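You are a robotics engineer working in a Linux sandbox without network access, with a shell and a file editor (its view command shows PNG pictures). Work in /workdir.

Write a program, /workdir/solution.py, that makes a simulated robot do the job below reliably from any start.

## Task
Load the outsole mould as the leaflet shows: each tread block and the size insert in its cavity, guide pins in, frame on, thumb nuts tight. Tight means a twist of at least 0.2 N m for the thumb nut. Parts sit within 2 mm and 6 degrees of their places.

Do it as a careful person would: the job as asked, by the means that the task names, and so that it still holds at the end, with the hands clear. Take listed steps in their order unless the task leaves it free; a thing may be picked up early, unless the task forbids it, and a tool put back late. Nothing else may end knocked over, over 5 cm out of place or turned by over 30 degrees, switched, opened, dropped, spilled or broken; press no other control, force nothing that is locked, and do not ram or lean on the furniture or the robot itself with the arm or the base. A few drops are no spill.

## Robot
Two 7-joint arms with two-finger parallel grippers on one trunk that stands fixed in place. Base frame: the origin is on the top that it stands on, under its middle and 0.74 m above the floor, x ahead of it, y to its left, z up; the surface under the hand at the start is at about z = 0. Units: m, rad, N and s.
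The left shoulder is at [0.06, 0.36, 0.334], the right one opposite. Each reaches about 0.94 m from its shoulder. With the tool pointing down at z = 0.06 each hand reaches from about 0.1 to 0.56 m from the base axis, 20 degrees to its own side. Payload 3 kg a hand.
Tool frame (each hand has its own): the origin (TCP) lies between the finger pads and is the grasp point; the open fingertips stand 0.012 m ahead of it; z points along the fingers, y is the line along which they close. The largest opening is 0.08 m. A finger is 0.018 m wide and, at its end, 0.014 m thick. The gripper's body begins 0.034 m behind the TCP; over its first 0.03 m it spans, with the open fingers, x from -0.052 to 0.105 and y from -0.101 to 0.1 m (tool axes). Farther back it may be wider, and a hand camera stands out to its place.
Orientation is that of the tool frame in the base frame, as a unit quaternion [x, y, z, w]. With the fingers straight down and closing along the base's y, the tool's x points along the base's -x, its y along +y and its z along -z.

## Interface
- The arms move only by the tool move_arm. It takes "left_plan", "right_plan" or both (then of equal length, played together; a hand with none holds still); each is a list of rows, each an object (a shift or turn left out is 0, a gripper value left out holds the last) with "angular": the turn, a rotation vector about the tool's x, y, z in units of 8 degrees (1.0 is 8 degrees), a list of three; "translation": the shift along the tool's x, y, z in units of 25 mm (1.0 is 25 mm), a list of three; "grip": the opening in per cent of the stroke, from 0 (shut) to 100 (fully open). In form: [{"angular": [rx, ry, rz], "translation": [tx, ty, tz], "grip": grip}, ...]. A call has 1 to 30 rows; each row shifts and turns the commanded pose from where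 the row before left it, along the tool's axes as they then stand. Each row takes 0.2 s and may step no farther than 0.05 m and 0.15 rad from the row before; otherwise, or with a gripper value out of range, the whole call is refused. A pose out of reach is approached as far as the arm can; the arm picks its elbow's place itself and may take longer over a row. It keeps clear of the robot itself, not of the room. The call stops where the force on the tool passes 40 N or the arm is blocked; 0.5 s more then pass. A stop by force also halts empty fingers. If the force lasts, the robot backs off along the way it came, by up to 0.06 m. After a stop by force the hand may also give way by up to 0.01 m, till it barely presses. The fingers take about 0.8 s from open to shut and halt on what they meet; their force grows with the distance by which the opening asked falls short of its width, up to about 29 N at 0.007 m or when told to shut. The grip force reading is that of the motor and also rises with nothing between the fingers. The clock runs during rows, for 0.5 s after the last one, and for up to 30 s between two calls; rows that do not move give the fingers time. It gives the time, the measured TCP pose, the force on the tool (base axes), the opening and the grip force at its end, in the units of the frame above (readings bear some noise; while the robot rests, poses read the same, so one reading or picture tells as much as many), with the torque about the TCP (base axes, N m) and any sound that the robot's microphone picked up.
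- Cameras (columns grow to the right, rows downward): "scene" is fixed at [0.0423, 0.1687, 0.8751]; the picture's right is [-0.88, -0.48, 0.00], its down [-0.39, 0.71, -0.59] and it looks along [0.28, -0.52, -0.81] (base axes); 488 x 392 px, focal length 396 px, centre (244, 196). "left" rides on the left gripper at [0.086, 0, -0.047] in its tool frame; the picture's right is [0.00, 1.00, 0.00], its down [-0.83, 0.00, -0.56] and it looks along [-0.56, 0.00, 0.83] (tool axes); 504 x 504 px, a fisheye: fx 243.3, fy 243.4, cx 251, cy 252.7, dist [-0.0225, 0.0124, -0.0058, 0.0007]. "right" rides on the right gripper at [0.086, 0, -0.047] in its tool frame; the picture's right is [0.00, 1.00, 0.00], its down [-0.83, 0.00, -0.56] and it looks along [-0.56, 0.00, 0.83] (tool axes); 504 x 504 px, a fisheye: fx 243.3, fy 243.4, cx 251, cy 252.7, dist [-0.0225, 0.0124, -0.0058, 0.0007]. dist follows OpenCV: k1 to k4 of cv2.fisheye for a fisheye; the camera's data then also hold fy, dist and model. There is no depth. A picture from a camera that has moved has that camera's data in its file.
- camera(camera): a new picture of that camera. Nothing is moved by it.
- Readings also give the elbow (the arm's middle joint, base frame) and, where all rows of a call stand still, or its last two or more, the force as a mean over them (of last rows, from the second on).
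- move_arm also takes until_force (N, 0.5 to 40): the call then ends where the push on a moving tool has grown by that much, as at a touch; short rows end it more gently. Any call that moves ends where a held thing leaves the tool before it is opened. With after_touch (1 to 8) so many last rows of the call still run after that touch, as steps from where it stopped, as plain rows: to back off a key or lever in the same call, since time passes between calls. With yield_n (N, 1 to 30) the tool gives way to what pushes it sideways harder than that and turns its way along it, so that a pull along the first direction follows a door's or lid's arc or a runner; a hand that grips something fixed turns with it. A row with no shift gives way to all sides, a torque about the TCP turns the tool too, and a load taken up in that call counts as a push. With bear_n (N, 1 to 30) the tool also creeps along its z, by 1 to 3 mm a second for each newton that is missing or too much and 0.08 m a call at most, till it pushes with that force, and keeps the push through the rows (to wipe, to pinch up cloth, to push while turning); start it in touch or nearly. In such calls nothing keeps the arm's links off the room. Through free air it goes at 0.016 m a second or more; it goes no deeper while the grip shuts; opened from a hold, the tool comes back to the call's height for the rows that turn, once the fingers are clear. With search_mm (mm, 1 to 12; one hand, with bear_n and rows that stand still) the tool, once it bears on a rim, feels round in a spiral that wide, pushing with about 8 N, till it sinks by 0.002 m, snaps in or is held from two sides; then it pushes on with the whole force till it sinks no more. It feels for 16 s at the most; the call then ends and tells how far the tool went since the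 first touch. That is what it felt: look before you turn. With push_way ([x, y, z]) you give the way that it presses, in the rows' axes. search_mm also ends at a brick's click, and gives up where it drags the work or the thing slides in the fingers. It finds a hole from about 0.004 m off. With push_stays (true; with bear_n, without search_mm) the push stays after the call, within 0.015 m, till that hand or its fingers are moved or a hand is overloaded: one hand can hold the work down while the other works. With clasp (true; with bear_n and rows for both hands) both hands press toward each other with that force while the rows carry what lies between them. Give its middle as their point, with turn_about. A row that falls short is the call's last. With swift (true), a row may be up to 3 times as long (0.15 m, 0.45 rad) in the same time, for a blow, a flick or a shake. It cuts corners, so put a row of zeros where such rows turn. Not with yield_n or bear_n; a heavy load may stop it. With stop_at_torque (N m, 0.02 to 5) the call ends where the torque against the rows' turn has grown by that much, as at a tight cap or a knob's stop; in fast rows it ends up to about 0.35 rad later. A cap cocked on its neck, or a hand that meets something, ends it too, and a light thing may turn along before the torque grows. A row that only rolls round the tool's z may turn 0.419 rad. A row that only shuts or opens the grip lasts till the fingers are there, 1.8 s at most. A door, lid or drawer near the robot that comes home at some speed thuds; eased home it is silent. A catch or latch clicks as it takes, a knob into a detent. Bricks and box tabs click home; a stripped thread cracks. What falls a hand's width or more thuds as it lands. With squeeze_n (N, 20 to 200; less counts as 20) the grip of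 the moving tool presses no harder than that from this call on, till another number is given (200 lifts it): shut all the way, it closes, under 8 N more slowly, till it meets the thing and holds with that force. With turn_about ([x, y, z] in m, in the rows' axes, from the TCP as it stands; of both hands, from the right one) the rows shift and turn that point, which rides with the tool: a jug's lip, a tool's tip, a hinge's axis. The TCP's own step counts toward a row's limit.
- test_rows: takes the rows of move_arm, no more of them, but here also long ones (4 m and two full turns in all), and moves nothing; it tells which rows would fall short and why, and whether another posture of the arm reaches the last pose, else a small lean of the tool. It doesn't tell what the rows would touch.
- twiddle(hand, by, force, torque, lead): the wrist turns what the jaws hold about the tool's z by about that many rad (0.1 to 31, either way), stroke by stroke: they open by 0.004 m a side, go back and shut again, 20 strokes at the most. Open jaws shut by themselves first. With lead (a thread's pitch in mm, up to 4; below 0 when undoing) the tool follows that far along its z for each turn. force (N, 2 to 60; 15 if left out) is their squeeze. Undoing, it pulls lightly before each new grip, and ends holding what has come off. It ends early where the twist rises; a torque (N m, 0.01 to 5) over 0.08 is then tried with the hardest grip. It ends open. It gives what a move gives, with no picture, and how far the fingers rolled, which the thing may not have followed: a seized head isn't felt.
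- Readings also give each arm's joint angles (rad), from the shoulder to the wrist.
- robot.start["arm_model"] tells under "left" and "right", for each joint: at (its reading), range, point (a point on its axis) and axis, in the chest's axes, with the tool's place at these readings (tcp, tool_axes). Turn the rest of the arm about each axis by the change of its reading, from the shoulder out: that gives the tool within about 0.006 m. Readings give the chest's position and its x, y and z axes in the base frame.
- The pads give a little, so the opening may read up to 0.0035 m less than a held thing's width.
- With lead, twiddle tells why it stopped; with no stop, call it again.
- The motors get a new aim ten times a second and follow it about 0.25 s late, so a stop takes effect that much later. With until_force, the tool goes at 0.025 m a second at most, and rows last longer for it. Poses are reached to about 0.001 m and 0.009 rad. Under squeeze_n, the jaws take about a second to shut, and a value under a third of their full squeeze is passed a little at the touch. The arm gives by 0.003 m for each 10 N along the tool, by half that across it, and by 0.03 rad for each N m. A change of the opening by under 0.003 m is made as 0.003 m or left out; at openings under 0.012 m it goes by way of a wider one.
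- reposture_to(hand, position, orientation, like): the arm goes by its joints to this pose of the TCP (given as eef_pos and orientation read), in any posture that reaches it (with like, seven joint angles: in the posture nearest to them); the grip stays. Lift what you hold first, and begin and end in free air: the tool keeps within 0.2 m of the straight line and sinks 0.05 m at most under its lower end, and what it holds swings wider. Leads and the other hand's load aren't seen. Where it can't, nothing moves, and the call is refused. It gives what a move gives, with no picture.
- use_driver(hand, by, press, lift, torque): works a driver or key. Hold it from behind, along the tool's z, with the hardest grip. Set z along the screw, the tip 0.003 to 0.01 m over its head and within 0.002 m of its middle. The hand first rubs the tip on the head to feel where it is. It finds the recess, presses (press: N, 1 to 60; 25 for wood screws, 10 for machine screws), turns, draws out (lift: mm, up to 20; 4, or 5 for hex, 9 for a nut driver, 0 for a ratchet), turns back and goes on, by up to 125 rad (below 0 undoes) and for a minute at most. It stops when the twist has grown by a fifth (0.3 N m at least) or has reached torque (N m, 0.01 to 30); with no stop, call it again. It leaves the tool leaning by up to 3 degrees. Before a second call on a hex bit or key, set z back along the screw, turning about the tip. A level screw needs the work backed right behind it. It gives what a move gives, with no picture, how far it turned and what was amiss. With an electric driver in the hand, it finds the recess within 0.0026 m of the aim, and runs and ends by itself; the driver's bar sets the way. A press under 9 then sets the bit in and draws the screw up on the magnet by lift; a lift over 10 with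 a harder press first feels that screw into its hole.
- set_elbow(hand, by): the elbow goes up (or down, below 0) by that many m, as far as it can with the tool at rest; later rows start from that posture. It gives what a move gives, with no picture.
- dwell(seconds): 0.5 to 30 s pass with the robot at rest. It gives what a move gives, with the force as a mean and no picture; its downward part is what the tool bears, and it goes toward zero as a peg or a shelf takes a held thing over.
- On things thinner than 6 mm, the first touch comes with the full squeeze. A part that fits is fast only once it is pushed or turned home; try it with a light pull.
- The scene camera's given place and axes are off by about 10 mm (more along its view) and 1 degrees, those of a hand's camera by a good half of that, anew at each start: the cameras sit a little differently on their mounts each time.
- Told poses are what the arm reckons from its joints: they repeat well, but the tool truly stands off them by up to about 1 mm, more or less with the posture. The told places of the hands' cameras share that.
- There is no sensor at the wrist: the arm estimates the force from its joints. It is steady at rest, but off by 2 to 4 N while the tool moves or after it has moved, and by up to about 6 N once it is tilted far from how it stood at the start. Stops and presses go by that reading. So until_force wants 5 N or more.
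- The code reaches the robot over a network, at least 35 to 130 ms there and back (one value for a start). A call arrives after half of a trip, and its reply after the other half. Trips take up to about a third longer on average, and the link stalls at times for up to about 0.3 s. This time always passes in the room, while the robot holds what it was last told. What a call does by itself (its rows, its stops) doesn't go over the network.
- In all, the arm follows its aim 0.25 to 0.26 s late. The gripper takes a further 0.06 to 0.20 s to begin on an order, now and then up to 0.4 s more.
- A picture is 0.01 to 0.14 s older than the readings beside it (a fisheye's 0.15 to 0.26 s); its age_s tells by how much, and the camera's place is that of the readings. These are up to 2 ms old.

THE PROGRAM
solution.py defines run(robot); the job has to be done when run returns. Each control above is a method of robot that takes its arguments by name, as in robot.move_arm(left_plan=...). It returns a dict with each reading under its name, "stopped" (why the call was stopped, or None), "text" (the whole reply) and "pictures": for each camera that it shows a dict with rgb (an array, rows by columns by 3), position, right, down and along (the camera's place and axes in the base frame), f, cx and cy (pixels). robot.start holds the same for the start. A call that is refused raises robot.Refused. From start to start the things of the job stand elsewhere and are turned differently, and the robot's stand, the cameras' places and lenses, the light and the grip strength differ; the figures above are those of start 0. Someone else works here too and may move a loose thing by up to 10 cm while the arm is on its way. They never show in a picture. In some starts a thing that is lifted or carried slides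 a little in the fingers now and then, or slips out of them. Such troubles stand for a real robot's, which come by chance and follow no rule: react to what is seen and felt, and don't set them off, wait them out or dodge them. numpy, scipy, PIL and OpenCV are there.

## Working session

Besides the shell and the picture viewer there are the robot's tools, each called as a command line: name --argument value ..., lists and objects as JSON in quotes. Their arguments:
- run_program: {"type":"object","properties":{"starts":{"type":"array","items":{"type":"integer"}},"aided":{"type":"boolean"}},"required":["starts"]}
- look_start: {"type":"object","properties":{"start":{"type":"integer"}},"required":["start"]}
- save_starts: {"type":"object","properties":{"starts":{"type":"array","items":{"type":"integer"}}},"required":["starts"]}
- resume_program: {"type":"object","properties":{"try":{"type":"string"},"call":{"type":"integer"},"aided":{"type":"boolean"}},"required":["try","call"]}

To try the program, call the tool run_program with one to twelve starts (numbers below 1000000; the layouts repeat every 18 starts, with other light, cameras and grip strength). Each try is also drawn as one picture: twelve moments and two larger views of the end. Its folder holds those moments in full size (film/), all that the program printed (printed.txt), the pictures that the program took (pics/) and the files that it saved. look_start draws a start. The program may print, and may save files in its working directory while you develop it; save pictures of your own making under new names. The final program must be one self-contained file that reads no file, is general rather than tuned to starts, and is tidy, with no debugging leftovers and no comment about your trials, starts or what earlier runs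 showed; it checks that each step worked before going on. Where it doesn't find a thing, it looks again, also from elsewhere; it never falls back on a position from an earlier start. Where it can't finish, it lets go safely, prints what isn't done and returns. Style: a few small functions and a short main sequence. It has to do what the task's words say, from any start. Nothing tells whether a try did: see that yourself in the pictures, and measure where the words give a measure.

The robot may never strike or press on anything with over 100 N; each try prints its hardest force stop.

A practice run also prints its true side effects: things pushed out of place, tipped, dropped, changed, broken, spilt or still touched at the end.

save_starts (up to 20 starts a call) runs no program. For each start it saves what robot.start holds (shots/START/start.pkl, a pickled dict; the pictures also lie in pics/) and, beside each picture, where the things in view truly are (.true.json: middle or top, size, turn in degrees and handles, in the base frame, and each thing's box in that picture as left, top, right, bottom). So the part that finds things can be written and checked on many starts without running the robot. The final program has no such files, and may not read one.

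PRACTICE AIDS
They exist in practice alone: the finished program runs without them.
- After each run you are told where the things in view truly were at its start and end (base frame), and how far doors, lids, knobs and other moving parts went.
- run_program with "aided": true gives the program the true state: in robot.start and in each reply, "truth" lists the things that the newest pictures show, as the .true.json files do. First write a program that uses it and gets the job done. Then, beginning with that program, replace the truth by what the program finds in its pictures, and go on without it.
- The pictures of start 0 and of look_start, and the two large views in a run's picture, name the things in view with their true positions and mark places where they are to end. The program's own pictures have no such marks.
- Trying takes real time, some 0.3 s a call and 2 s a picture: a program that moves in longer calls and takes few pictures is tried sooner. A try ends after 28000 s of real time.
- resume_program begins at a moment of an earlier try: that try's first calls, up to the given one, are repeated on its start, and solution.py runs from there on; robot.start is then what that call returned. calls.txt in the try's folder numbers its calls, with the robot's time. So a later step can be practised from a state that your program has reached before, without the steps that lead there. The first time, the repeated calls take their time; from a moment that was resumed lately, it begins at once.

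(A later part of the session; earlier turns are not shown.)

```bash
cd /workdir; cat src/d_arms.py src/e_cell.py
```

```text
# ---------------------------------------------------------------- arms

def beads(a, b, radius, count):
    return [np.append(p, radius) for p in np.linspace(a, b, count)]


HAND_BALLS = np.array(
    beads([-0.01, -0.091, -0.045], [-0.01, 0.091, -0.045], 0.011, 13)
    + beads([0.01, -0.091, -0.045], [0.01, 0.091, -0.045], 0.011, 13)
    + beads([0, -0.08, -0.065], [0, 0.08, -0.065], 0.023, 7) + beads([0, -0.08, -0.092], [0, 0.08, -0.092], 0.023, 7)
    + [[-0.041, y, z, 0.013] for y in (-0.009, 0.009) for z in (-0.055, -0.078)]
    + [[0.092, 0, -0.06, 0.024], [0.055, 0, -0.085, 0.012], [0, 0, -0.125, 0.045], [0, 0, -0.16, 0.046]])


def finger_balls(gap):
    tips = [[x, s * (gap / 2 + y), z, 0.004] for s in (-1, 1) for x in (-0.005, 0.005) for y in (0.004, 0.01)
            for z in (0.008, 0)]
    return np.array(tips + [[0, s * (gap / 2 + 0.014), -0.02, 0.012] for s in (-1, 1)])


def hand_balls(T, gap):
    balls = np.vstack([finger_balls(gap), HAND_BALLS])
    return np.column_stack([apply(T, balls[:, :3]), balls[:, 3]])


def hand_screen(gap):
    """The hand's body and fingers as they block its camera's sight."""
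    fingers = [layers(oblong(21, width, (0, s * (gap / MM / 2 + width / 2 - 0.5))), low, high) for s in (-1, 1)
               for width, low, high in ((17, -12, 13), (30, -40, -6))]
    return Solid(fingers + [layers(oblong(50, 210), -120, -31)], spacing=1000)


def solve_turn(axis, v, a, value, branch):
    """The turn of v about an axis that makes its product with a equal a value, and whether there is one."""
    along = dot(v, axis) * dot(a, axis)
    cos, sin = dot(a, v) - along, dot(a, np.cross(axis, v))
    ratio = (value - along) / np.hypot(cos, sin)
    return np.arctan2(sin, cos) + branch * np.arccos(ratio.clip(-1, 1)), abs(ratio) <= 1


def angle_about(axis, v, w):
    return np.arctan2(dot(axis, np.cross(v, w)), dot(v, w) - dot(v, axis) * dot(w, axis))


class Chain:
    """An arm's kinematics and its bulk as balls."""

    def __init__(self, model, chest):
        self.at = np.array(model["at"])
        self.low, self.high = np.array(model["range"]).T
        self.least = np.maximum(self.low, [-9, -9, -2.0, 0.57, -1.65, 0.02, -9])
        self.most = np.minimum(self.high, [9, 9, 2.0, 9, 1.65, 9, 9])
        self.point = apply(chest, np.array(model["point"]))
        self.axis = unit(np.array(model["axis"]) @ chest[:3, :3].T)
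        self.tool = chest @ pose(Rotation.from_matrix(np.transpose(model["tool_axes"])).as_matrix(), model["tcp"])
        self.foot = self.point[0] * [1, 1, 0]
        self.side = np.sign(self.foot[1])
        links = self.link_balls()
        self.balls = np.vstack(links)
        self.link = np.concatenate([[i] * len(balls) for i, balls in enumerate(links)])

    def link_balls(self):
        foot, (shoulder, bend, elbow, wrist) = self.foot, self.point[[1, 2, 3, 5]]
        a2, a4, a6 = -self.side * self.axis[[1, 3, 5]]
        upper, fore = unit(bend - shoulder), self.axis[4] * np.sign(self.axis[4] @ (wrist - elbow))
        neck, top = apply(self.tool, np.array([[0, 0, -0.207], [0, 0, -0.247]]))
        return [[[*foot + 0.03 * Z, 0.078], [*foot + 0.09 * Z, 0.066], [*foot + 0.03 * Z - 0.08 * X, 0.085]],
                beads(foot + 0.15 * Z, foot + 0.21 * Z, 0.058, 2)
                + beads(shoulder - 0.04 * a2 - 0.06 * Z, shoulder - 0.072 * a2, 0.058, 2),
                beads(shoulder + 0.072 * a2, shoulder + 0.04 * a2 + 0.06 * upper, 0.058, 2)
                + beads(shoulder, shoulder + 0.19 * upper, 0.058, 4),
                beads(shoulder + 0.25 * upper, elbow + 0.055 * a4, 0.058, 2),
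                beads(elbow - 0.055 * a4, wrist - 0.31 * fore, 0.058, 2),
                beads(wrist - 0.26 * fore, wrist - 0.21 * fore, 0.056, 2) + [[*wrist + 0.07 * a6, 0.055]]
                + beads(wrist - 0.15 * fore + 0.05 * a6, wrist - 0.06 * fore + 0.08 * a6, 0.04, 3),
                beads(wrist, neck, 0.05, 3) + [[*top, 0.045]],
                np.column_stack([apply(self.tool, HAND_BALLS[:, :3]), HAND_BALLS[:, 3]])]

    def joint(self, i, by):
        R = spin(self.axis[i], by)
        return pose(R, self.point[i] - R @ self.point[i])

    def frames(self, q):
        q = np.atleast_2d(q)
        T = [np.tile(np.eye(4), (len(q), 1, 1))]
        for i in range(7):
            T.append(T[-1] @ self.joint(i, q[:, i] - self.at[i]))
        return np.stack(T, 1)

    def forward(self, q):
        return self.frames(q)[:, 7] @ self.tool

    def centres(self, q):
        T = self.frames(q)[:, self.link]
        return rotated(T[..., :3, :3], self.balls[:, :3]) + T[..., :3, 3]

    def postures(self, T, count=110):
        """Joint angles that put the tool at T, with the elbow and the wrist bent the usual way."""
        last, shoulder_branch = np.tile(np.linspace(self.low[6], self.high[6], count), 2), np.repeat([-1, 1], count)
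        a, (shoulder, elbow, wrist) = self.axis, self.point[[1, 3, 5]]
        d = np.zeros((7, len(last)))
        d[6] = last - self.at[6]
        G = T @ inv(self.tool) @ self.joint(6, -d[6])
        R, upper, fore = G[:, :3, :3], shoulder - elbow, wrist - elbow
        v = rotated(R.transpose(0, 2, 1), shoulder - R @ wrist - G[:, :3, 3])
        d[3], spans = solve_turn(a[3], fore, upper, (upper @ upper + fore @ fore - dot(v, v)) / 2, -1)
        w = spin(a[3], -d[3]) @ upper - fore
        d[5], bends = solve_turn(a[5], v, a[4], w @ a[4], -self.side)
        d[4] = angle_about(a[4], rotated(spin(a[5], d[5]), v), w)
        R = R @ (spin(a[3], d[3]) @ spin(a[4], d[4]) @ spin(a[5], d[5])).transpose(0, 2, 1)
        d[1], _ = solve_turn(a[1], a[2], a[0], R @ a[2] @ a[0], shoulder_branch)
        d[0] = angle_about(a[0], spin(a[1], d[1]) @ a[2], R @ a[2])
        d[2] = angle_about(a[2], a[1], (spin(a[0], d[0]) @ spin(a[1], d[1])).transpose(0, 2, 1) @ R @ a[1])
        q = self.low + (d.T + self.at - self.low) % (2 * np.pi)
        return q[spans & bends & (self.spare(q) > 0.03)]

    def spare(self, q):
        return np.minimum(q - self.least, self.most - q).min(-1)

    def strain(self, q):
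        """How awkward postures are."""
        return 0.15 * (q[:, 2] ** 2 + q[:, 4] ** 2) + 0.03 / self.spare(q) + 0.1 / (q[:, 3] - 0.5)


def ball_gap(centres, radii, others, other_radii):
    squares = dot(centres, centres)[:, :, None] + dot(others, others)[:, None] - 2 * centres @ others.transpose(0, 2, 1)
    return (np.sqrt(abs(squares)) - radii[:, None] - other_radii).min((1, 2))


def box_gap(centres, radii, boxes):
    """The least distance of each set of balls from the boxes (pose, half sizes)."""
    back, half = inv(np.array([T for T, _ in boxes])), np.array([h for _, h in boxes])
    x, y, z = (abs(centres @ back[:, i, :3].T + back[:, i, 3]) - half[:, i] for i in range(3))
    outside = np.sqrt(np.maximum(x, 0) ** 2 + np.maximum(y, 0) ** 2 + np.maximum(z, 0) ** 2)
    return (np.where(outside > 0, outside, np.maximum(np.maximum(x, y), z)) - radii[:, None]).min((1, 2))


def rows_between(start, end, step, least=1):
    """Rows that take the tool straight from one pose to another."""
    six = as_six(inv(start) @ end)
    roll = abs(six[:5]).max() < 1e-9
    six[:5] *= not roll
    count = int(np.ceil(max(np.linalg.norm(six[:3]) / step, np.linalg.norm(six[3:]) / (0.3 if roll else 0.14), least)))
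    return [{"angular": (six[3:] / count / np.radians(8)).tolist(),
             "translation": (six[:3] / count @ nudge(six * i / count)[:3, :3] / 0.025).tolist()} for i in range(count)]


class Arm:
    """One arm with its gripper and camera."""

    def __init__(self, cell, name):
        start = cell.robot.start
        self.cell, self.name = cell, name
        self.chain = Chain(start["arm_model"][name], pose(np.transpose(start["chest axes"]), start["chest position"]))
        self.aim = self.tool
        self.mount = np.eye(4)
        self.lens = inv(self.chain.tool) @ View(start["pictures"][name]).told
        self.load, self.known = None, {}
        q = self.chain.postures(pose(p=self.chain.foot) @ turn(Z, self.chain.side * 35) @ shift(0.36, 0, 0.36) @ DOWN)
        self.rest = q[self.chain.strain(q).argmin()]

    def reading(self, key):
        return np.array(self.cell.readings[f"{self.name}_{key}"])

    @property
    def tool(self):
        return pose(Rotation.from_quat(self.reading("orientation")).as_matrix(), self.reading("eef_pos"))

    @property
    def joints(self):
        return self.reading("joint angles")

    @property
    def gap(self):
        return float(self.reading("finger_gap"))

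    @property
    def other(self):
        return next(arm for arm in self.cell.arms if arm is not self)

    def look(self):
        picture = self.cell.robot.camera(camera=self.name)["pictures"][self.name]
        view = View(picture, self.mount)
        view.tool = view.told @ inv(self.lens)
        view.screens = hand_screen(self.gap).placed(view.tool)
        return view

    def move(self, *targets, step=0.04, rest=0, gap=None, **options):
        """Go straight through the poses; tells whether something stopped the tool."""
        rows = [row for a, b in zip((self.aim, *targets), targets) for row in rows_between(a, b, step)] + [{}] * rest
        if gap is not None:
            rows[0]["grip"] = 100 * gap / STROKE
        self.aim = targets[-1]
        return any(self.cell.call("move_arm", **{f"{self.name}_plan": rows[i:i + 30]}, **options)["stopped"]
                   for i in range(0, len(rows), 30))

    def grip(self, gap):
        self.load = None
        self.cell.call("move_arm", **{f"{self.name}_plan": [{"grip": 100 * gap / STROKE}]})
        return self.gap

    def body_gap(self, q, beside):
        """How far postures keep from the robot's own body and from the other arm in the posture `beside`."""
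        chain, twin = self.chain, self.other.chain
        centres, radii = chain.centres(q), chain.balls[:, 3]
        near, far, big = chain.link <= 2, chain.link >= 5, radii > 0.02
        own = ball_gap(centres[:, far], radii[far], centres[:, near], radii[near])
        both = ball_gap(centres[:, big], radii[big], twin.centres(beside)[:, big], radii[big])
        mast = box_gap(centres[:, ~near], radii[~near] + 0.015 * (chain.link[~near] < 7), MAST)
        return np.minimum(np.minimum(own, both - 0.005) - BODY_MARGIN, mast - MAST_MARGIN)

    def room_gap(self, q, boxes):
        outer = self.chain.link >= 3
        return box_gap(self.chain.centres(q)[:, outer], self.chain.balls[outer, 3], boxes)

    def choices(self, T, beside):
        """The postures that put the tool at T clear of everything, and their costs."""
        key = T.round(6).tobytes() + beside.tobytes()
            q = self.chain.postures(T)
            q = q[::1 + len(q) // 16]
            gap = np.minimum(self.body_gap(q, beside), self.room_gap(q, self.cell.boxes()) - 0.003) if len(q) else np.zeros(0)
            self.known[key] = q[gap > 0], self.chain.strain(q[gap > 0]) + 0.004 / (gap[gap > 0] + 0.002)

    def postures_for(self, poses, beside=None):
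        """The cost of the best way to reach the poses in turn and its joint angles at each of them."""
        paths, cost = [], 0
        for T, other in zip(poses, itertools.repeat(self.other.rest) if beside is None else beside):
            q, here = self.choices(T, other)
            if not len(q):
                return np.inf, None
            if paths:
                jump = abs(paths[-1][:, None] - q).max(-1)
                nearest = jump.argmin(1)
                here, q = np.where(jump.min(1) < 0.6, here[nearest] + jump.min(1), np.inf), q[nearest]
            paths.append(q)
            cost = cost + here
            if not np.isfinite(cost).any():
                return np.inf, None
        best = np.argmin(cost + 0.03 * abs(paths[0] - self.joints).sum(1))
        return cost[best] / len(poses), np.array(paths)[:, best]

    def posture_for(self, poses):
        cost, path = self.postures_for(poses)
        return cost, None if path is None else path[0]

    def leeway(self, q, boxes):
        """For each posture the gaps to the robot, from the arm to the room, and from fingers and load to the room."""
        small, T = finger_balls(self.gap), self.chain.forward(q)
        if self.load is not None:
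            small = np.vstack([small, np.pad(self.load, ((0, 0), (0, 1)))])
        centres = rotated(T[:, None, :3, :3], small[:, :3]) + T[:, None, :3, 3]
        return np.column_stack([self.body_gap(q, self.other.joints), self.room_gap(q, boxes),
                                box_gap(centres, small[:, 3], boxes)])

    def passable(self, a, b, boxes):
        q = np.linspace(a, b, int(abs(b - a).max() / 0.04) + 3)
        tcp = self.chain.forward(q)[:, :3, 3]
        stray = np.linalg.norm(tcp - np.linspace(tcp[0], tcp[-1], len(q)), axis=1).max()
        if stray > 0.17 or tcp[:, 2].min() < min(tcp[0, 2], tcp[-1, 2]) - 0.035:
            return False
        gaps = self.leeway(q, boxes)
        share = np.linspace(0, 1, len(q))[:, None]
        run = 0.04 * abs(b - a).max()
        wanted = np.minimum(np.minimum(gaps[0] + run * share, gaps[-1] + run * (1 - share)) - 0.003, [0.0, 0.025, 0.012])
        return bool((gaps >= wanted).all())

    def route(self, goal, spread):
        """Postures to pass through on the way to a goal posture, or None."""
        start, boxes = self.joints, self.cell.boxes() + [CLUTTER]
        if spread < 0.5 and self.passable(start, goal, boxes):
            return [goal]
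        rng, nodes = self.cell.rng, [self.rest]
        for share, rise in itertools.product((0, 0.3, 0.5, 0.7, 1), (0.07, 0.14, 0.24)):
            between = start + share * (goal - start)
            q = self.chain.postures(shift(z=rise) @ self.chain.forward(between)[0])
            nodes += list(q[np.argsort(abs(q - between).sum(1))[:1]])
        nodes = np.array(nodes)
        nodes = np.vstack([nodes, nodes[rng.integers(len(nodes), size=120)] + rng.normal(0, spread, (120, 7))])
        nodes = nodes[(self.chain.spare(nodes) > 0.06) & (self.leeway(nodes, boxes) > [0.01, 0.035, 0.025]).all(1)]
        nodes = np.vstack([start, goal, nodes])
        length = np.linalg.norm((nodes[:, None] - nodes) * [1, 1, 0.8, 0.8, 0.5, 0.5, 0.3], axis=-1) + 0.6
        length[0, 1] = np.inf
        checked = set()
        while len(checked) < 400:
            before = dijkstra(length, indices=0, return_predecessors=True)[1]
            if before[1] < 0:
                break
            way = [1]
            while way[0]:
                way.insert(0, before[way[0]])
            for i, j in zip(way, way[1:]):
                if (i, j) not in checked and not self.passable(nodes[i], nodes[j], boxes):
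                    length[i, j] = np.inf
                checked.add((i, j))
            if np.isfinite(length[way[:-1], way[1:]]).all():
                return list(nodes[way[1:]])
        return None

    def travel(self, goal):
        """Go by the joints to a posture, clear of everything known."""
        for spread in (0.3, 0.4, 0.6, 0.8):
            if abs(self.joints - goal).max() < 0.02:
                return
            way = self.route(goal, spread)
            if way and all(self.swing(q) for q in way):
                return
        raise Trouble(f"the {self.name} arm finds no way")

    def swing(self, q):
        T = self.chain.forward(q)[0]
        try:
            reply = self.cell.call("reposture_to", hand=self.name, position=T[:3, 3].tolist(), like=q.tolist(),
                                   orientation=Rotation.from_matrix(T[:3, :3]).as_quat().tolist())
        except self.cell.robot.Refused:
            return False
        arrived = not reply["stopped"] and apart(self.tool, T)[0] < 0.004
        self.aim = T if arrived else self.tool
        return arrived


# ---------------------------------------------------------------- the workplace as the robot knows it

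class Cell:
    """The robot, its latest readings and where things were last seen."""

    def __init__(self, robot):
        self.robot, self.readings = robot, dict(robot.start)
        self.rng = np.random.default_rng(0)
        self.arms = [Arm(self, name) for name in ("left", "right")]
        self.active = self.arms[1]
        self.feet = np.vstack([arm.chain.balls[arm.chain.link == 0] for arm in self.arms])
        self.mould = self.leaflet = None
        self.fillings = [cavity_part(name, colour, outline) for name, (_, colour, outline) in CAVITIES.items()]
        self.pins = [guide_pin(f"{end} guide pin", hole) for end, hole in zip(("heel", "toe"), PIN_HOLES)]
        self.frame = Part("frame", "blue", FRAME, (0, 0, 20), PLATE, 0, FRAME_BULK)
        self.nuts = [thumb_nut(f"{side} thumb nut", stud) for side, stud in zip(("far", "near"), STUDS)]
        self.parts = self.fillings + self.pins + [self.frame] + self.nuts

    def call(self, control, **arguments):
        reply = getattr(self.robot, control)(**arguments)
        self.readings.update(reply)
        for arm in self.arms:
            arm.known.clear()
            if reply["stopped"] and (f"{arm.name}_plan" in arguments or arguments.get("hand") == arm.name):
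                arm.aim = arm.tool
        for arm in self.arms:
            if arm.load is not None and arm.gap < 3 * MM:
                arm.load = None
                raise Slip(arm)
        return reply

    def boxes(self):
        """What the arms have to keep clear of."""
        if self.mould is None:
            return [(shift(z=-0.3), (2, 2, 0.5)), (shift(1.0, 0, 0), (0.42, 2, 0.27))]
        leaflet, half = (self.mould @ shift(y=0.352), 0.27) if self.leaflet is None else (self.leaflet, 0.214)
        board = leaflet @ shift(y=-0.099) @ turn(X, -28) @ shift(0, 0.065, 0.15), (half, 0.065, 0.155)
        return [TABLE, board] + [(self.mould @ T, half) for T, half in NEIGHBOURS.boxes]

    def pieces(self, but=None):
        """The low things on the table as convex pieces, leaving out one part or solid."""
        things = [(MOULD, self.mould), (FITTINGS, self.mould)] + [(p.bulk, p.pose) for p in self.parts if p is not but]
        return [piece for solid, T in things if T is not None and solid is not but for piece in solid.placed(T)]

    def clearance(self, T, gap, part):
        """How far a hand at T with that gap between its fingers keeps from everything but the part."""
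        balls = hand_balls(T, gap)
        centres, radii = balls[None, :, :3], balls[:, 3]
        room = min(box_gap(centres, radii, self.boxes() + MAST)[0] - 2 * MM,
                   ball_gap(centres, radii, self.feet[None, :, :3], self.feet[:, 3])[0] - BODY_MARGIN + 2 * MM)
        return min(room, piece_gaps(self.pieces(part), balls).min()) if room > 0 else room

    def kin(self, colour):
        return [part for part in self.parts if part.colour == colour and not part.done]

    def use(self, arm):
        """Make room for an arm by sending the other to its rest."""
        if abs(arm.other.joints - arm.other.rest).max() > 0.3:
            arm.other.travel(arm.other.rest)
        self.active = arm

    def peek(self, point, distance, arms=None, yaws=range(0, 360, 30), tilts=(19, 0, 35), aslant=19):
        """Take a picture of a point from the handiest pose at that distance."""
        options = []
        for arm, yaw, tilt in itertools.product(arms or self.arms, yaws, tilts):
            T = turn(Z, yaw) @ turn(Y, tilt) @ DOWN
            sight = apply(turn(Y, -aslant), Z)
            T[:3, 3] = point - T[:3, :3] @ (arm.lens[:3, 3] + distance * sight)
            cost, q = arm.posture_for([T])
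            if np.isfinite(cost) and arm.leeway(q, self.boxes())[0, 2] > 0.02:
                cost += 0.1 * abs(q - arm.joints).sum() + 0.01 * abs(tilt - tilts[0]) + (arm is not self.active)
                options.append((cost, arm, q))
        if not options:
            return None
        _, arm, q = min(options, key=lambda option: option[0])
        self.use(arm)
        arm.travel(q)
        return arm.look()


def spot_pattern(view, feature, drawing, yaws):
    """The pose on the mould's top level at which a drawing (outlines and their values) best fits a picture's feature."""
    size = 3 * MM
    flat, seen, grid = rectify(view, shift(view.eye[0], view.eye[1], PLATE_TOP), (0.5, 0.5), size)
    tone = np.log(flat.clip(0) + 12) @ np.float32(feature)
    tone = cv2.GaussianBlur(np.where(seen, tone - np.median(tone[seen]), 0), (0, 0), 1)
    places = []
    for yaw in yaws:
        pattern = np.zeros((121, 121), np.float32)
        for outline, value in drawing:
            corners = outline @ turn(Z, yaw)[:2, :2].T * MM / size + 60
            cv2.fillPoly(pattern, [np.round(corners * 16).astype(np.int32)], value, shift=4)
        plate = abs(pattern)
        match, mean, square = (cv2.matchTemplate(t, k / plate.sum(), cv2.TM_CCORR) for t, k in (
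            (tone, pattern - plate * pattern.sum() / plate.sum()), (tone, plate), (tone ** 2, plate)))
        match /= np.sqrt((square - mean ** 2).clip(0) + 0.02)
        row, column = np.unravel_index(match.argmax(), match.shape)
        places.append((match.max(), shift(*grid[row + 60, column + 60, :2]) @ turn(Z, yaw)))
    return max(places, key=lambda place: place[0])[1]


def spot_mould(view, yaws):
    """The mould's pose in one picture, by the pattern of its dark cavities, and how well it fits."""
    T = spot_pattern(view, (1 / 3,) * 3, [(PLATE, 1)] + [(c[2], -1) for c in CAVITIES.values()], yaws)
    sight = (view.eye - T[:3, 3]) / view.eye[2]
    fits = [fit(MOULD, shift(*sight * rise) @ T, [view], (8, 8, 8, 1, 1, 2), (5, 4, 3, 2, 1.5))
            for rise in np.array([0, -5, 5, -10, 10, -15, 15]) * MM]
    return max(fits, key=lambda f: f[1])


def spot_frame(view):
    """The frame's pose in one picture, by its blue rails, and how well it fits."""
    T = spot_pattern(view, (-1, 0, 1), [(oblong(330, 160), -1), (PLATE, 1), (OPENING, -1)], range(0, 360, 3))
    return fit(FRAME, shift(z=12 * MM) @ T, [view], (5, 5, 1, 0.3, 0.3, 2), (5, 4, 3, 2, 1.5))


def level(T, z=0.0):
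    return shift(T[0, 3], T[1, 3], z) @ turn(Z, heading(T))


def find_mould(cell):
    for arm in cell.arms:
        arm.move(shift(-0.06, 0, max(0.36 - arm.aim[2, 3], 0)) @ arm.aim)
    for y in (-0.2, 0.2, -0.45, 0.0, 0.45):
        view = cell.peek(np.array([0.28, y, 0]), 0.4)
        T, share = spot_mould(view, range(0, 360, 4)) if view else (None, 0)
        if share > 0.5:
            cell.mould = level(T)
            return
    raise Trouble("the mould is not to be seen")


def calibrate(cell, arm):
    """Work out how the arm's camera truly sits, from pictures of the mould taken from several sides."""
    corners = raised(oblong(0.2, 0.1), PLATE_TOP)
    seen, x = [], np.zeros(9)

    def mould(x):
        return cell.mould @ nudge([x[6], x[7], 0, 0, 0, x[8]])

    def misses(x):
        return np.concatenate([(apply(told @ nudge(x[:6]), local) - apply(mould(x), corners)).ravel()
                               for told, local in seen] + [0.03 * x])

    for yaw, distance, along in ((0, 0.24, -0.08), (90, 0.19, 0.12), (180, 0.19, -0.08), (-90, 0.19, 0.12)):
        points = (apply(cell.mould, np.array([-u * arm.chain.side, 0, PLATE_TOP])) for u in (along, 0.0, 0.1))
        view = next(filter(None, (cell.peek(p, distance, [arm], (yaw, yaw - 30, yaw + 30)) for p in points)), None)
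        T, share = spot_mould(view, heading(cell.mould) + np.array([-2, 0, 2])) if view else (None, 0)
        print('   view', yaw, round(share, 2))  #DBG
        if share > 0.5:
            seen.append((view.told, apply(inv(view.pose) @ T, corners)))
            x = least_squares(misses, x, x_scale=0.01).x
            arm.mount = nudge(x[:6])
    if len(seen) < 2:
        raise Trouble(f"the {arm.name} camera does not see the mould")
    print(arm.name, len(seen), 'mount', (x * 1000).round(1), 'rms', (misses(x).std() * 1000).round(2))  #DBG
    cell.mould = mould(x)
    print('mould', cell.mould[:2, 3] * 1000, heading(cell.mould))  #DBG
```

```bash
cd /workdir; cat src/f_search.py src/g_handling.py
```

```text
# ---------------------------------------------------------------- finding the parts

def sightings(cell, views):
    """Patches that may be loose parts, each as the nearest view shows it: colour, point, view."""
    found, kept = [], []
    for view in views:
        found += [(*patch, view) for patch in patches(view, np.append(view.eye[:2], 10 * MM), 0.85 * view.eye[2])]
    fixed = LEAFLET.placed(cell.leaflet) + NEIGHBOURS.placed(cell.mould) + FITTINGS.placed(cell.mould)[2:4]
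    for colour, point, view in sorted(found, key=lambda f: np.linalg.norm(f[1] - f[2].eye)):
        u, v, _ = apply(inv(cell.mould), point)
        hiding = fixed + (MOULD.placed(cell.mould) if colour in ("grey", "black") else [])
        if (abs(u) < 0.5 and -0.28 < v and box_gap(point[None, None], np.zeros(1), MAST)[0] > 0
                and (np.linalg.norm(cell.feet[:, :3] - point, axis=1) > cell.feet[:, 3] + 0.01).all()
                and not crosses(hiding, point[None], view.eye)[0]
                and all(colour != other[0] or np.linalg.norm(point - other[1]) > 0.015 for other in kept)):
            kept.append((colour, point, view))
    return kept


def explained(cell, colour, point, view):
    """Whether the line of sight through a point meets a known part of that colour."""
    return any(np.linalg.norm(np.cross(unit(point - view.eye), part.middle - point)) < 0.016
               for part in cell.parts if part.colour == colour and part.pose is not None)


def assign(cell, part, T):
    """Note a part's pose; what was thought to lie there is somewhere else."""
    lowest = part.solid.lowest(T)
    part.pose = shift(z=-lowest) @ T if lowest < 2.5 * MM else T
    for other in cell.kin(part.colour):
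        if other is not part and other.pose is not None and np.linalg.norm(other.middle - part.middle) < 0.014:
            other.pose = None


def notice(cell, views):
    """Note the blocks that stand plainly in the views; gives the other patches, likeliest first."""
    tried = []
    for colour, point, view in sightings(cell, views):
        if cell.kin(colour) and not explained(cell, colour, point, view):
            tried.append((*recognise(cell.kin(colour), point, view)[0], (colour, point, view)))
    noted, puzzles = set(), []
    for share, T, part, sighting in sorted(tried, key=lambda t: -t[0]):
        if share > 0.7 and not part.round and part not in noted:
            assign(cell, part, T)
            noted.add(part)
            print(f'   noticed {part.name} {share:.2f}', (apply(inv(cell.mould), part.middle) * 1000).round())  #DBG
        else:
            puzzles.append(sighting)
    return puzzles


def examine(cell, colour, point, view):
    """Look closely at a patch from several sides and note the part that it is."""
    if crosses(MOULD.placed(cell.mould), point[None], view.eye)[0]:
        point = point + (view.eye - point) * 0.018 / (view.eye[2] - point[2])
    views, points = [], []
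    for _ in range(3):
        yaws = [yaw for yaw in range(0, 360, 20) if all(abs((yaw - heading(v.tool) + 360) % 360 - 180) < 105 for v in views)]
        view = cell.peek(point, 0.16, None, yaws, (0, 12), 36)
        near = view and sorted((p for c, p in patches(view, point, 0.03) if c == colour), key=lambda p: np.linalg.norm(p - point))
        if not near:
            break
        views.append(view)
        points.append(near[0])
        point = meeting_point(views, points)
    if len(views) < 2:
        return
    views = [view.behind(cell.pieces(), point, 0.03) for view in views]
    share, T, part = puzzle_out([part for part in cell.kin(colour) if part.pose is None][:5], point, views)[0]
    print(f'   examined {part.name} {share:.2f} slant {slant(T):.0f}', (apply(inv(cell.mould) @ T, part.solid.centre) * 1000).round(1), len(views))  #DBG
    if share > 0.5:
        assign(cell, part, T)


def clear_up(cell, puzzles, wanted):
    for colour, point, view in puzzles:
        if any(part.colour == colour and part.pose is None for part in wanted) and not explained(cell, colour, point, view):
            examine(cell, colour, point, view)


def survey(cell):
    """Find everything on the table."""
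    views = [view for view in (cell.peek(apply(cell.mould, np.array([u, v, 0])), 0.28) for u, v in LOOKOUTS) if view]
    cell.leaflet = max((fit(LEAFLET, cell.mould @ shift(u, 0.352), views, (8, 8, 0, 0, 0, 2), (6, 4, 2.5, 1.5))
                        for u in np.arange(-0.1, 0.101, 0.01)), key=lambda f: f[1])[0]
    T, share = max((spot_frame(view) for view in views[2:4]), key=lambda f: f[1])
    print('frame', round(share, 2), as_six(inv(cell.mould) @ T) * 1000, 'leaflet', as_six(inv(cell.mould) @ cell.leaflet) * 1000)  #DBG
    cell.frame.pose = T
    for pin, stand in zip(cell.pins, PIN_STANDS):
        pin.pose = cell.mould @ shift(*np.multiply(stand, MM))
    return views


# ---------------------------------------------------------------- planning how to hold and move a part

LIFT, SPREAD = 0.025, 0.01
TILTS = (0, 15, -12, 28, -22, 38, 48)


class Hold(NamedTuple):
    """A way to grip a part: the tool's pose in the part's frame, the width gripped and how poor a way it is."""
    tool: np.ndarray
    width: float
    cost: float


def hand_pose(point, yaw, tilt):
    """The tool at a point, fingers down but for a tilt about the closing line (camera up when above 0)."""
    return shift(*point) @ turn(Z, yaw) @ DOWN @ turn(Y, tilt)


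def upright(T):
    return slant(T) < 16


def hold_on(part, yaw, tilt, lean=0, aside=0):
    """A grip from the top; the fingers may lean along their closing line (degrees) or stand aside (mm)."""
    section = part.handle @ turn(Z, yaw)[:2, :2]
    middle, (length, width) = (section.min(0) + section.max(0)) / 2, np.ptp(section, axis=0)
    T = turn(Z, yaw) @ shift(*middle + [aside * MM, 0]) @ turn(X, lean) @ hand_pose((0, 0, 0), 0, tilt) @ shift(z=-7 * MM)
    dip = 5 * MM * np.cos(np.radians(tilt)) + 9 * MM * np.sin(np.radians(abs(tilt))) + 0.012 * np.sin(np.radians(abs(lean)))
    cost = 0.3 * (width > length + MM) + 0.6 * (yaw % 90 > 0) + abs(tilt) / 25 + abs(lean) / 10 + abs(aside) / 6
    return Hold(shift(z=part.floor + dip) @ T, width, cost)


def holds(part, rough=False):
    """The ways to grip a part from its top, best first; rough ones only serve to move it elsewhere."""
    yaws = range(0, 360, 360 if part.round else 15 if rough else 90)
    skews = itertools.product((0, 15, -15), (0, 7, -7)) if rough and not part.round else [(0, 0)]
    return sorted((hold_on(part, yaw, tilt, *skew) for skew, yaw, tilt in itertools.product(skews, yaws, TILTS)),
                  key=lambda hold: hold.cost)


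def alike(part, T):
    """The poses that are as good as T."""
    return [T @ turn(Z, yaw) for yaw in range(0, 360, 20 if part.round and upright(T) else 360)]


class Reach(NamedTuple):
    """A way to a part: its cost, the part's pose, and the tool's pose and the posture where the approach begins."""
    cost: float = np.inf
    at: np.ndarray = None
    hover: np.ndarray = None
    posture: np.ndarray = None
    sweep: float = 0


def cheapest(*ways):
    return min(ways, key=lambda way: way[0])


def reach(cell, arm, part, hold, poses):
    """The best way for an arm to hold a part at one of the poses."""
    best = Reach()
    for at in poses:
        T = at @ hold.tool
        room = cell.clearance(T, hold.width + SPREAD, part)
        if room < 0.5 * MM or not np.isfinite(arm.posture_for([T])[0]):
            continue
        near = shift(z=LIFT) @ T
        outward = unit(min((T[:3, 3] * [1, 1, 0] - foot for foot in (0, arm.chain.foot, arm.other.chain.foot)), key=np.linalg.norm))
        for extra, hover in ((0, near @ shift(z=-0.05)), (0.3, shift(*0.045 * outward + 0.02 * Z) @ near)):
            cost, q = arm.posture_for([hover, near, T])
            best = cheapest(best, Reach(cost + extra + 0.6 * MM / room, at, hover, q))
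            if cost < 1:
                break
    return best


def turning(cell, arm, part, hold):
    """The best way for an arm to hold a nut on its stud with room to turn it to and fro."""
    poses = [cell.mould @ part.place @ turn(Z, -yaw) for yaw in range(0, 720, 15)]
    free = 2 * [cell.clearance(at @ hold.tool, hold.width + SPREAD, part) > 0.5 * MM
                and np.isfinite(arm.posture_for([at @ hold.tool])[0]) for at in poses[:24]]
    best = Reach()
    for steps in (14, 10, 7, 5, 4):
        for first in range(0, 24, 1 + steps // 6):
            if all(free[first:first + steps + 1]) and 4 / steps < best.cost:
                near = shift(z=LIFT) @ poses[first] @ hold.tool
                stroke = [at @ hold.tool for at in poses[first:first + steps:2] + [poses[first + steps]]]
                cost, q = arm.posture_for([near @ shift(z=-0.05), near] + stroke)
                best = cheapest(best, Reach(cost + 4 / steps, poses[first], near @ shift(z=-0.05), q, 15 * steps))
    return best


def finishes(cell, part):
    """The arms and holds that can set a part in its place, cheapest first: cost, arm, hold, reach."""
    ways = []
    for hold, arm in itertools.product(holds(part), cell.arms):
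        if hold.cost < min([way[0] for way in ways], default=np.inf) + (0 if part in cell.nuts else 1):
            goal = cell.mould @ part.place
            end = turning(cell, arm, part, hold) if part in cell.nuts else reach(cell, arm, part, hold, alike(part, goal))
            ways.append((hold.cost + end.cost, arm, hold, end))
    return sorted((way for way in ways if np.isfinite(way[0])), key=lambda way: way[0])


def direct_plan(cell, part, start, ways, limit):
    """The best plan under a cost limit that takes a part from a pose to its place: cost, arm, hold, both reaches."""
    best = (limit,)
    for cost, arm, hold, end in ways:
        if cost + 0.4 < best[0]:
            begin = reach(cell, arm, part, hold, alike(part, start))
            best = cheapest(best, (cost + begin.cost + 0.2 * (arm is not cell.active), arm, hold, begin, end))
    return best[1:]


def pickups(cell, part):
    """The arms and holds that can lift a part from where it lies, cheapest first: cost, arm, hold, reach."""
    ways = []
    for hold, arm in itertools.product(holds(part, True) if upright(part.pose) else odd_holds(part), cell.arms):
        if hold.cost < min([way[0] for way in ways], default=np.inf) + 0.6:
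            begin = reach(cell, arm, part, hold, alike(part, part.pose))
            ways.append((hold.cost + begin.cost, arm, hold, begin))
    return sorted((way for way in ways if np.isfinite(way[0])), key=lambda way: way[0])


def odd_holds(part):
    """The ways to grip a part that is not upright; the cheap ones let it be turned far toward upright."""
    axis, found = part.pose[:3, 2], []
    points, grip = apply(part.pose, part.solid.points), apply(part.pose, part.core)
    for yaw, tilt in itertools.product(range(0, 360, 30), (-25, -15, 0, 15, 30, 45)):
        T = hand_pose(grip, np.degrees(np.arctan2(axis[1], axis[0])) + yaw, tilt) @ shift(z=-3 * MM)
        depth = points[:, 2].min() + 1.5 * MM - (hand_balls(T, 0) @ [0, 0, 1, -1])[:16].min()
        T = shift(z=max(depth, 0)) @ T
        x, y, z = apply(inv(T), points).T
        y = y[(abs(x) < 9 * MM) & (z < 12 * MM)]
        if len(y):
            hold = Hold(inv(part.pose) @ T @ shift(y=(y.min() + y.max()) / 2), np.ptp(y), 0)
            gain = (slant(part.pose) - slant(set_down(part, hold))) / min(slant(part.pose), 80)
            skew = abs(np.sin(np.radians(2 * yaw))) * np.hypot(*axis[:2])
            found.append(hold._replace(cost=3 * (1 - gain) + skew + abs(tilt) / 200))
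    return sorted(found, key=lambda hold: hold.cost)


def set_down(part, hold):
    """The most upright pose in which a held part can be set on the table at the origin."""
    poses = [hand_pose((0, 0, 0), 0, tilt) @ inv(hold.tool) for tilt in range(-25, 56)]
    T = min(poses, key=slant)
    hand = (hand_balls(T @ hold.tool, hold.width) @ [0, 0, 1, -1]).min()
    return shift(*-apply(T, part.solid.centre) * [1, 1, 0] - min(part.solid.lowest(T), hand - 3.5 * MM) * Z) @ T


def free_spots(cell, part):
    """Places on the table with room round them, those on the part's way to the mould first."""
    spots = apply(cell.mould, np.array([(u, v, 0.01) for u in np.arange(-0.36, 0.37, 0.03) for v in np.arange(-0.15, 0.2, 0.03)]))
    pieces = cell.pieces(part) + NEIGHBOURS.placed(cell.mould) + (FRAME.placed(cell.frame.pose) if cell.frame.pose is not None else [])
    room = np.array([piece_gaps(pieces, np.append(spot, 0)[None]).min() for spot in spots])
    goal = apply(cell.mould, part.place[:3, 3])
    way = np.linalg.norm(spots - part.middle, axis=1) + np.linalg.norm(spots - goal, axis=1) - 4 * room.clip(0, 0.08)
    return [spots[i] * [1, 1, 0] for i in np.argsort(way) if room[i] > 0.045]


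def relay_plan(cell, part, ways):
    """A plan that moves a part to a free spot from which it can go on: arm, hold, both reaches."""
    spots = free_spots(cell, part)
    for slack in (1.2, 2.5):
        for _, arm, hold, begin in pickups(cell, part)[:4]:
            lying = set_down(part, hold)
            for spot, yaw in itertools.product(spots[:40], range(0, 360, 45)):
                end = reach(cell, arm, part, hold, [shift(*spot) @ turn(Z, yaw) @ lying])
                if end.cost < slack + 0.5 and (not ways or not upright(part.pose)
                                               or direct_plan(cell, part, end.at, ways, ways[0][0] + slack + 0.2)):
                    return arm, hold, begin, end
    return ()
```

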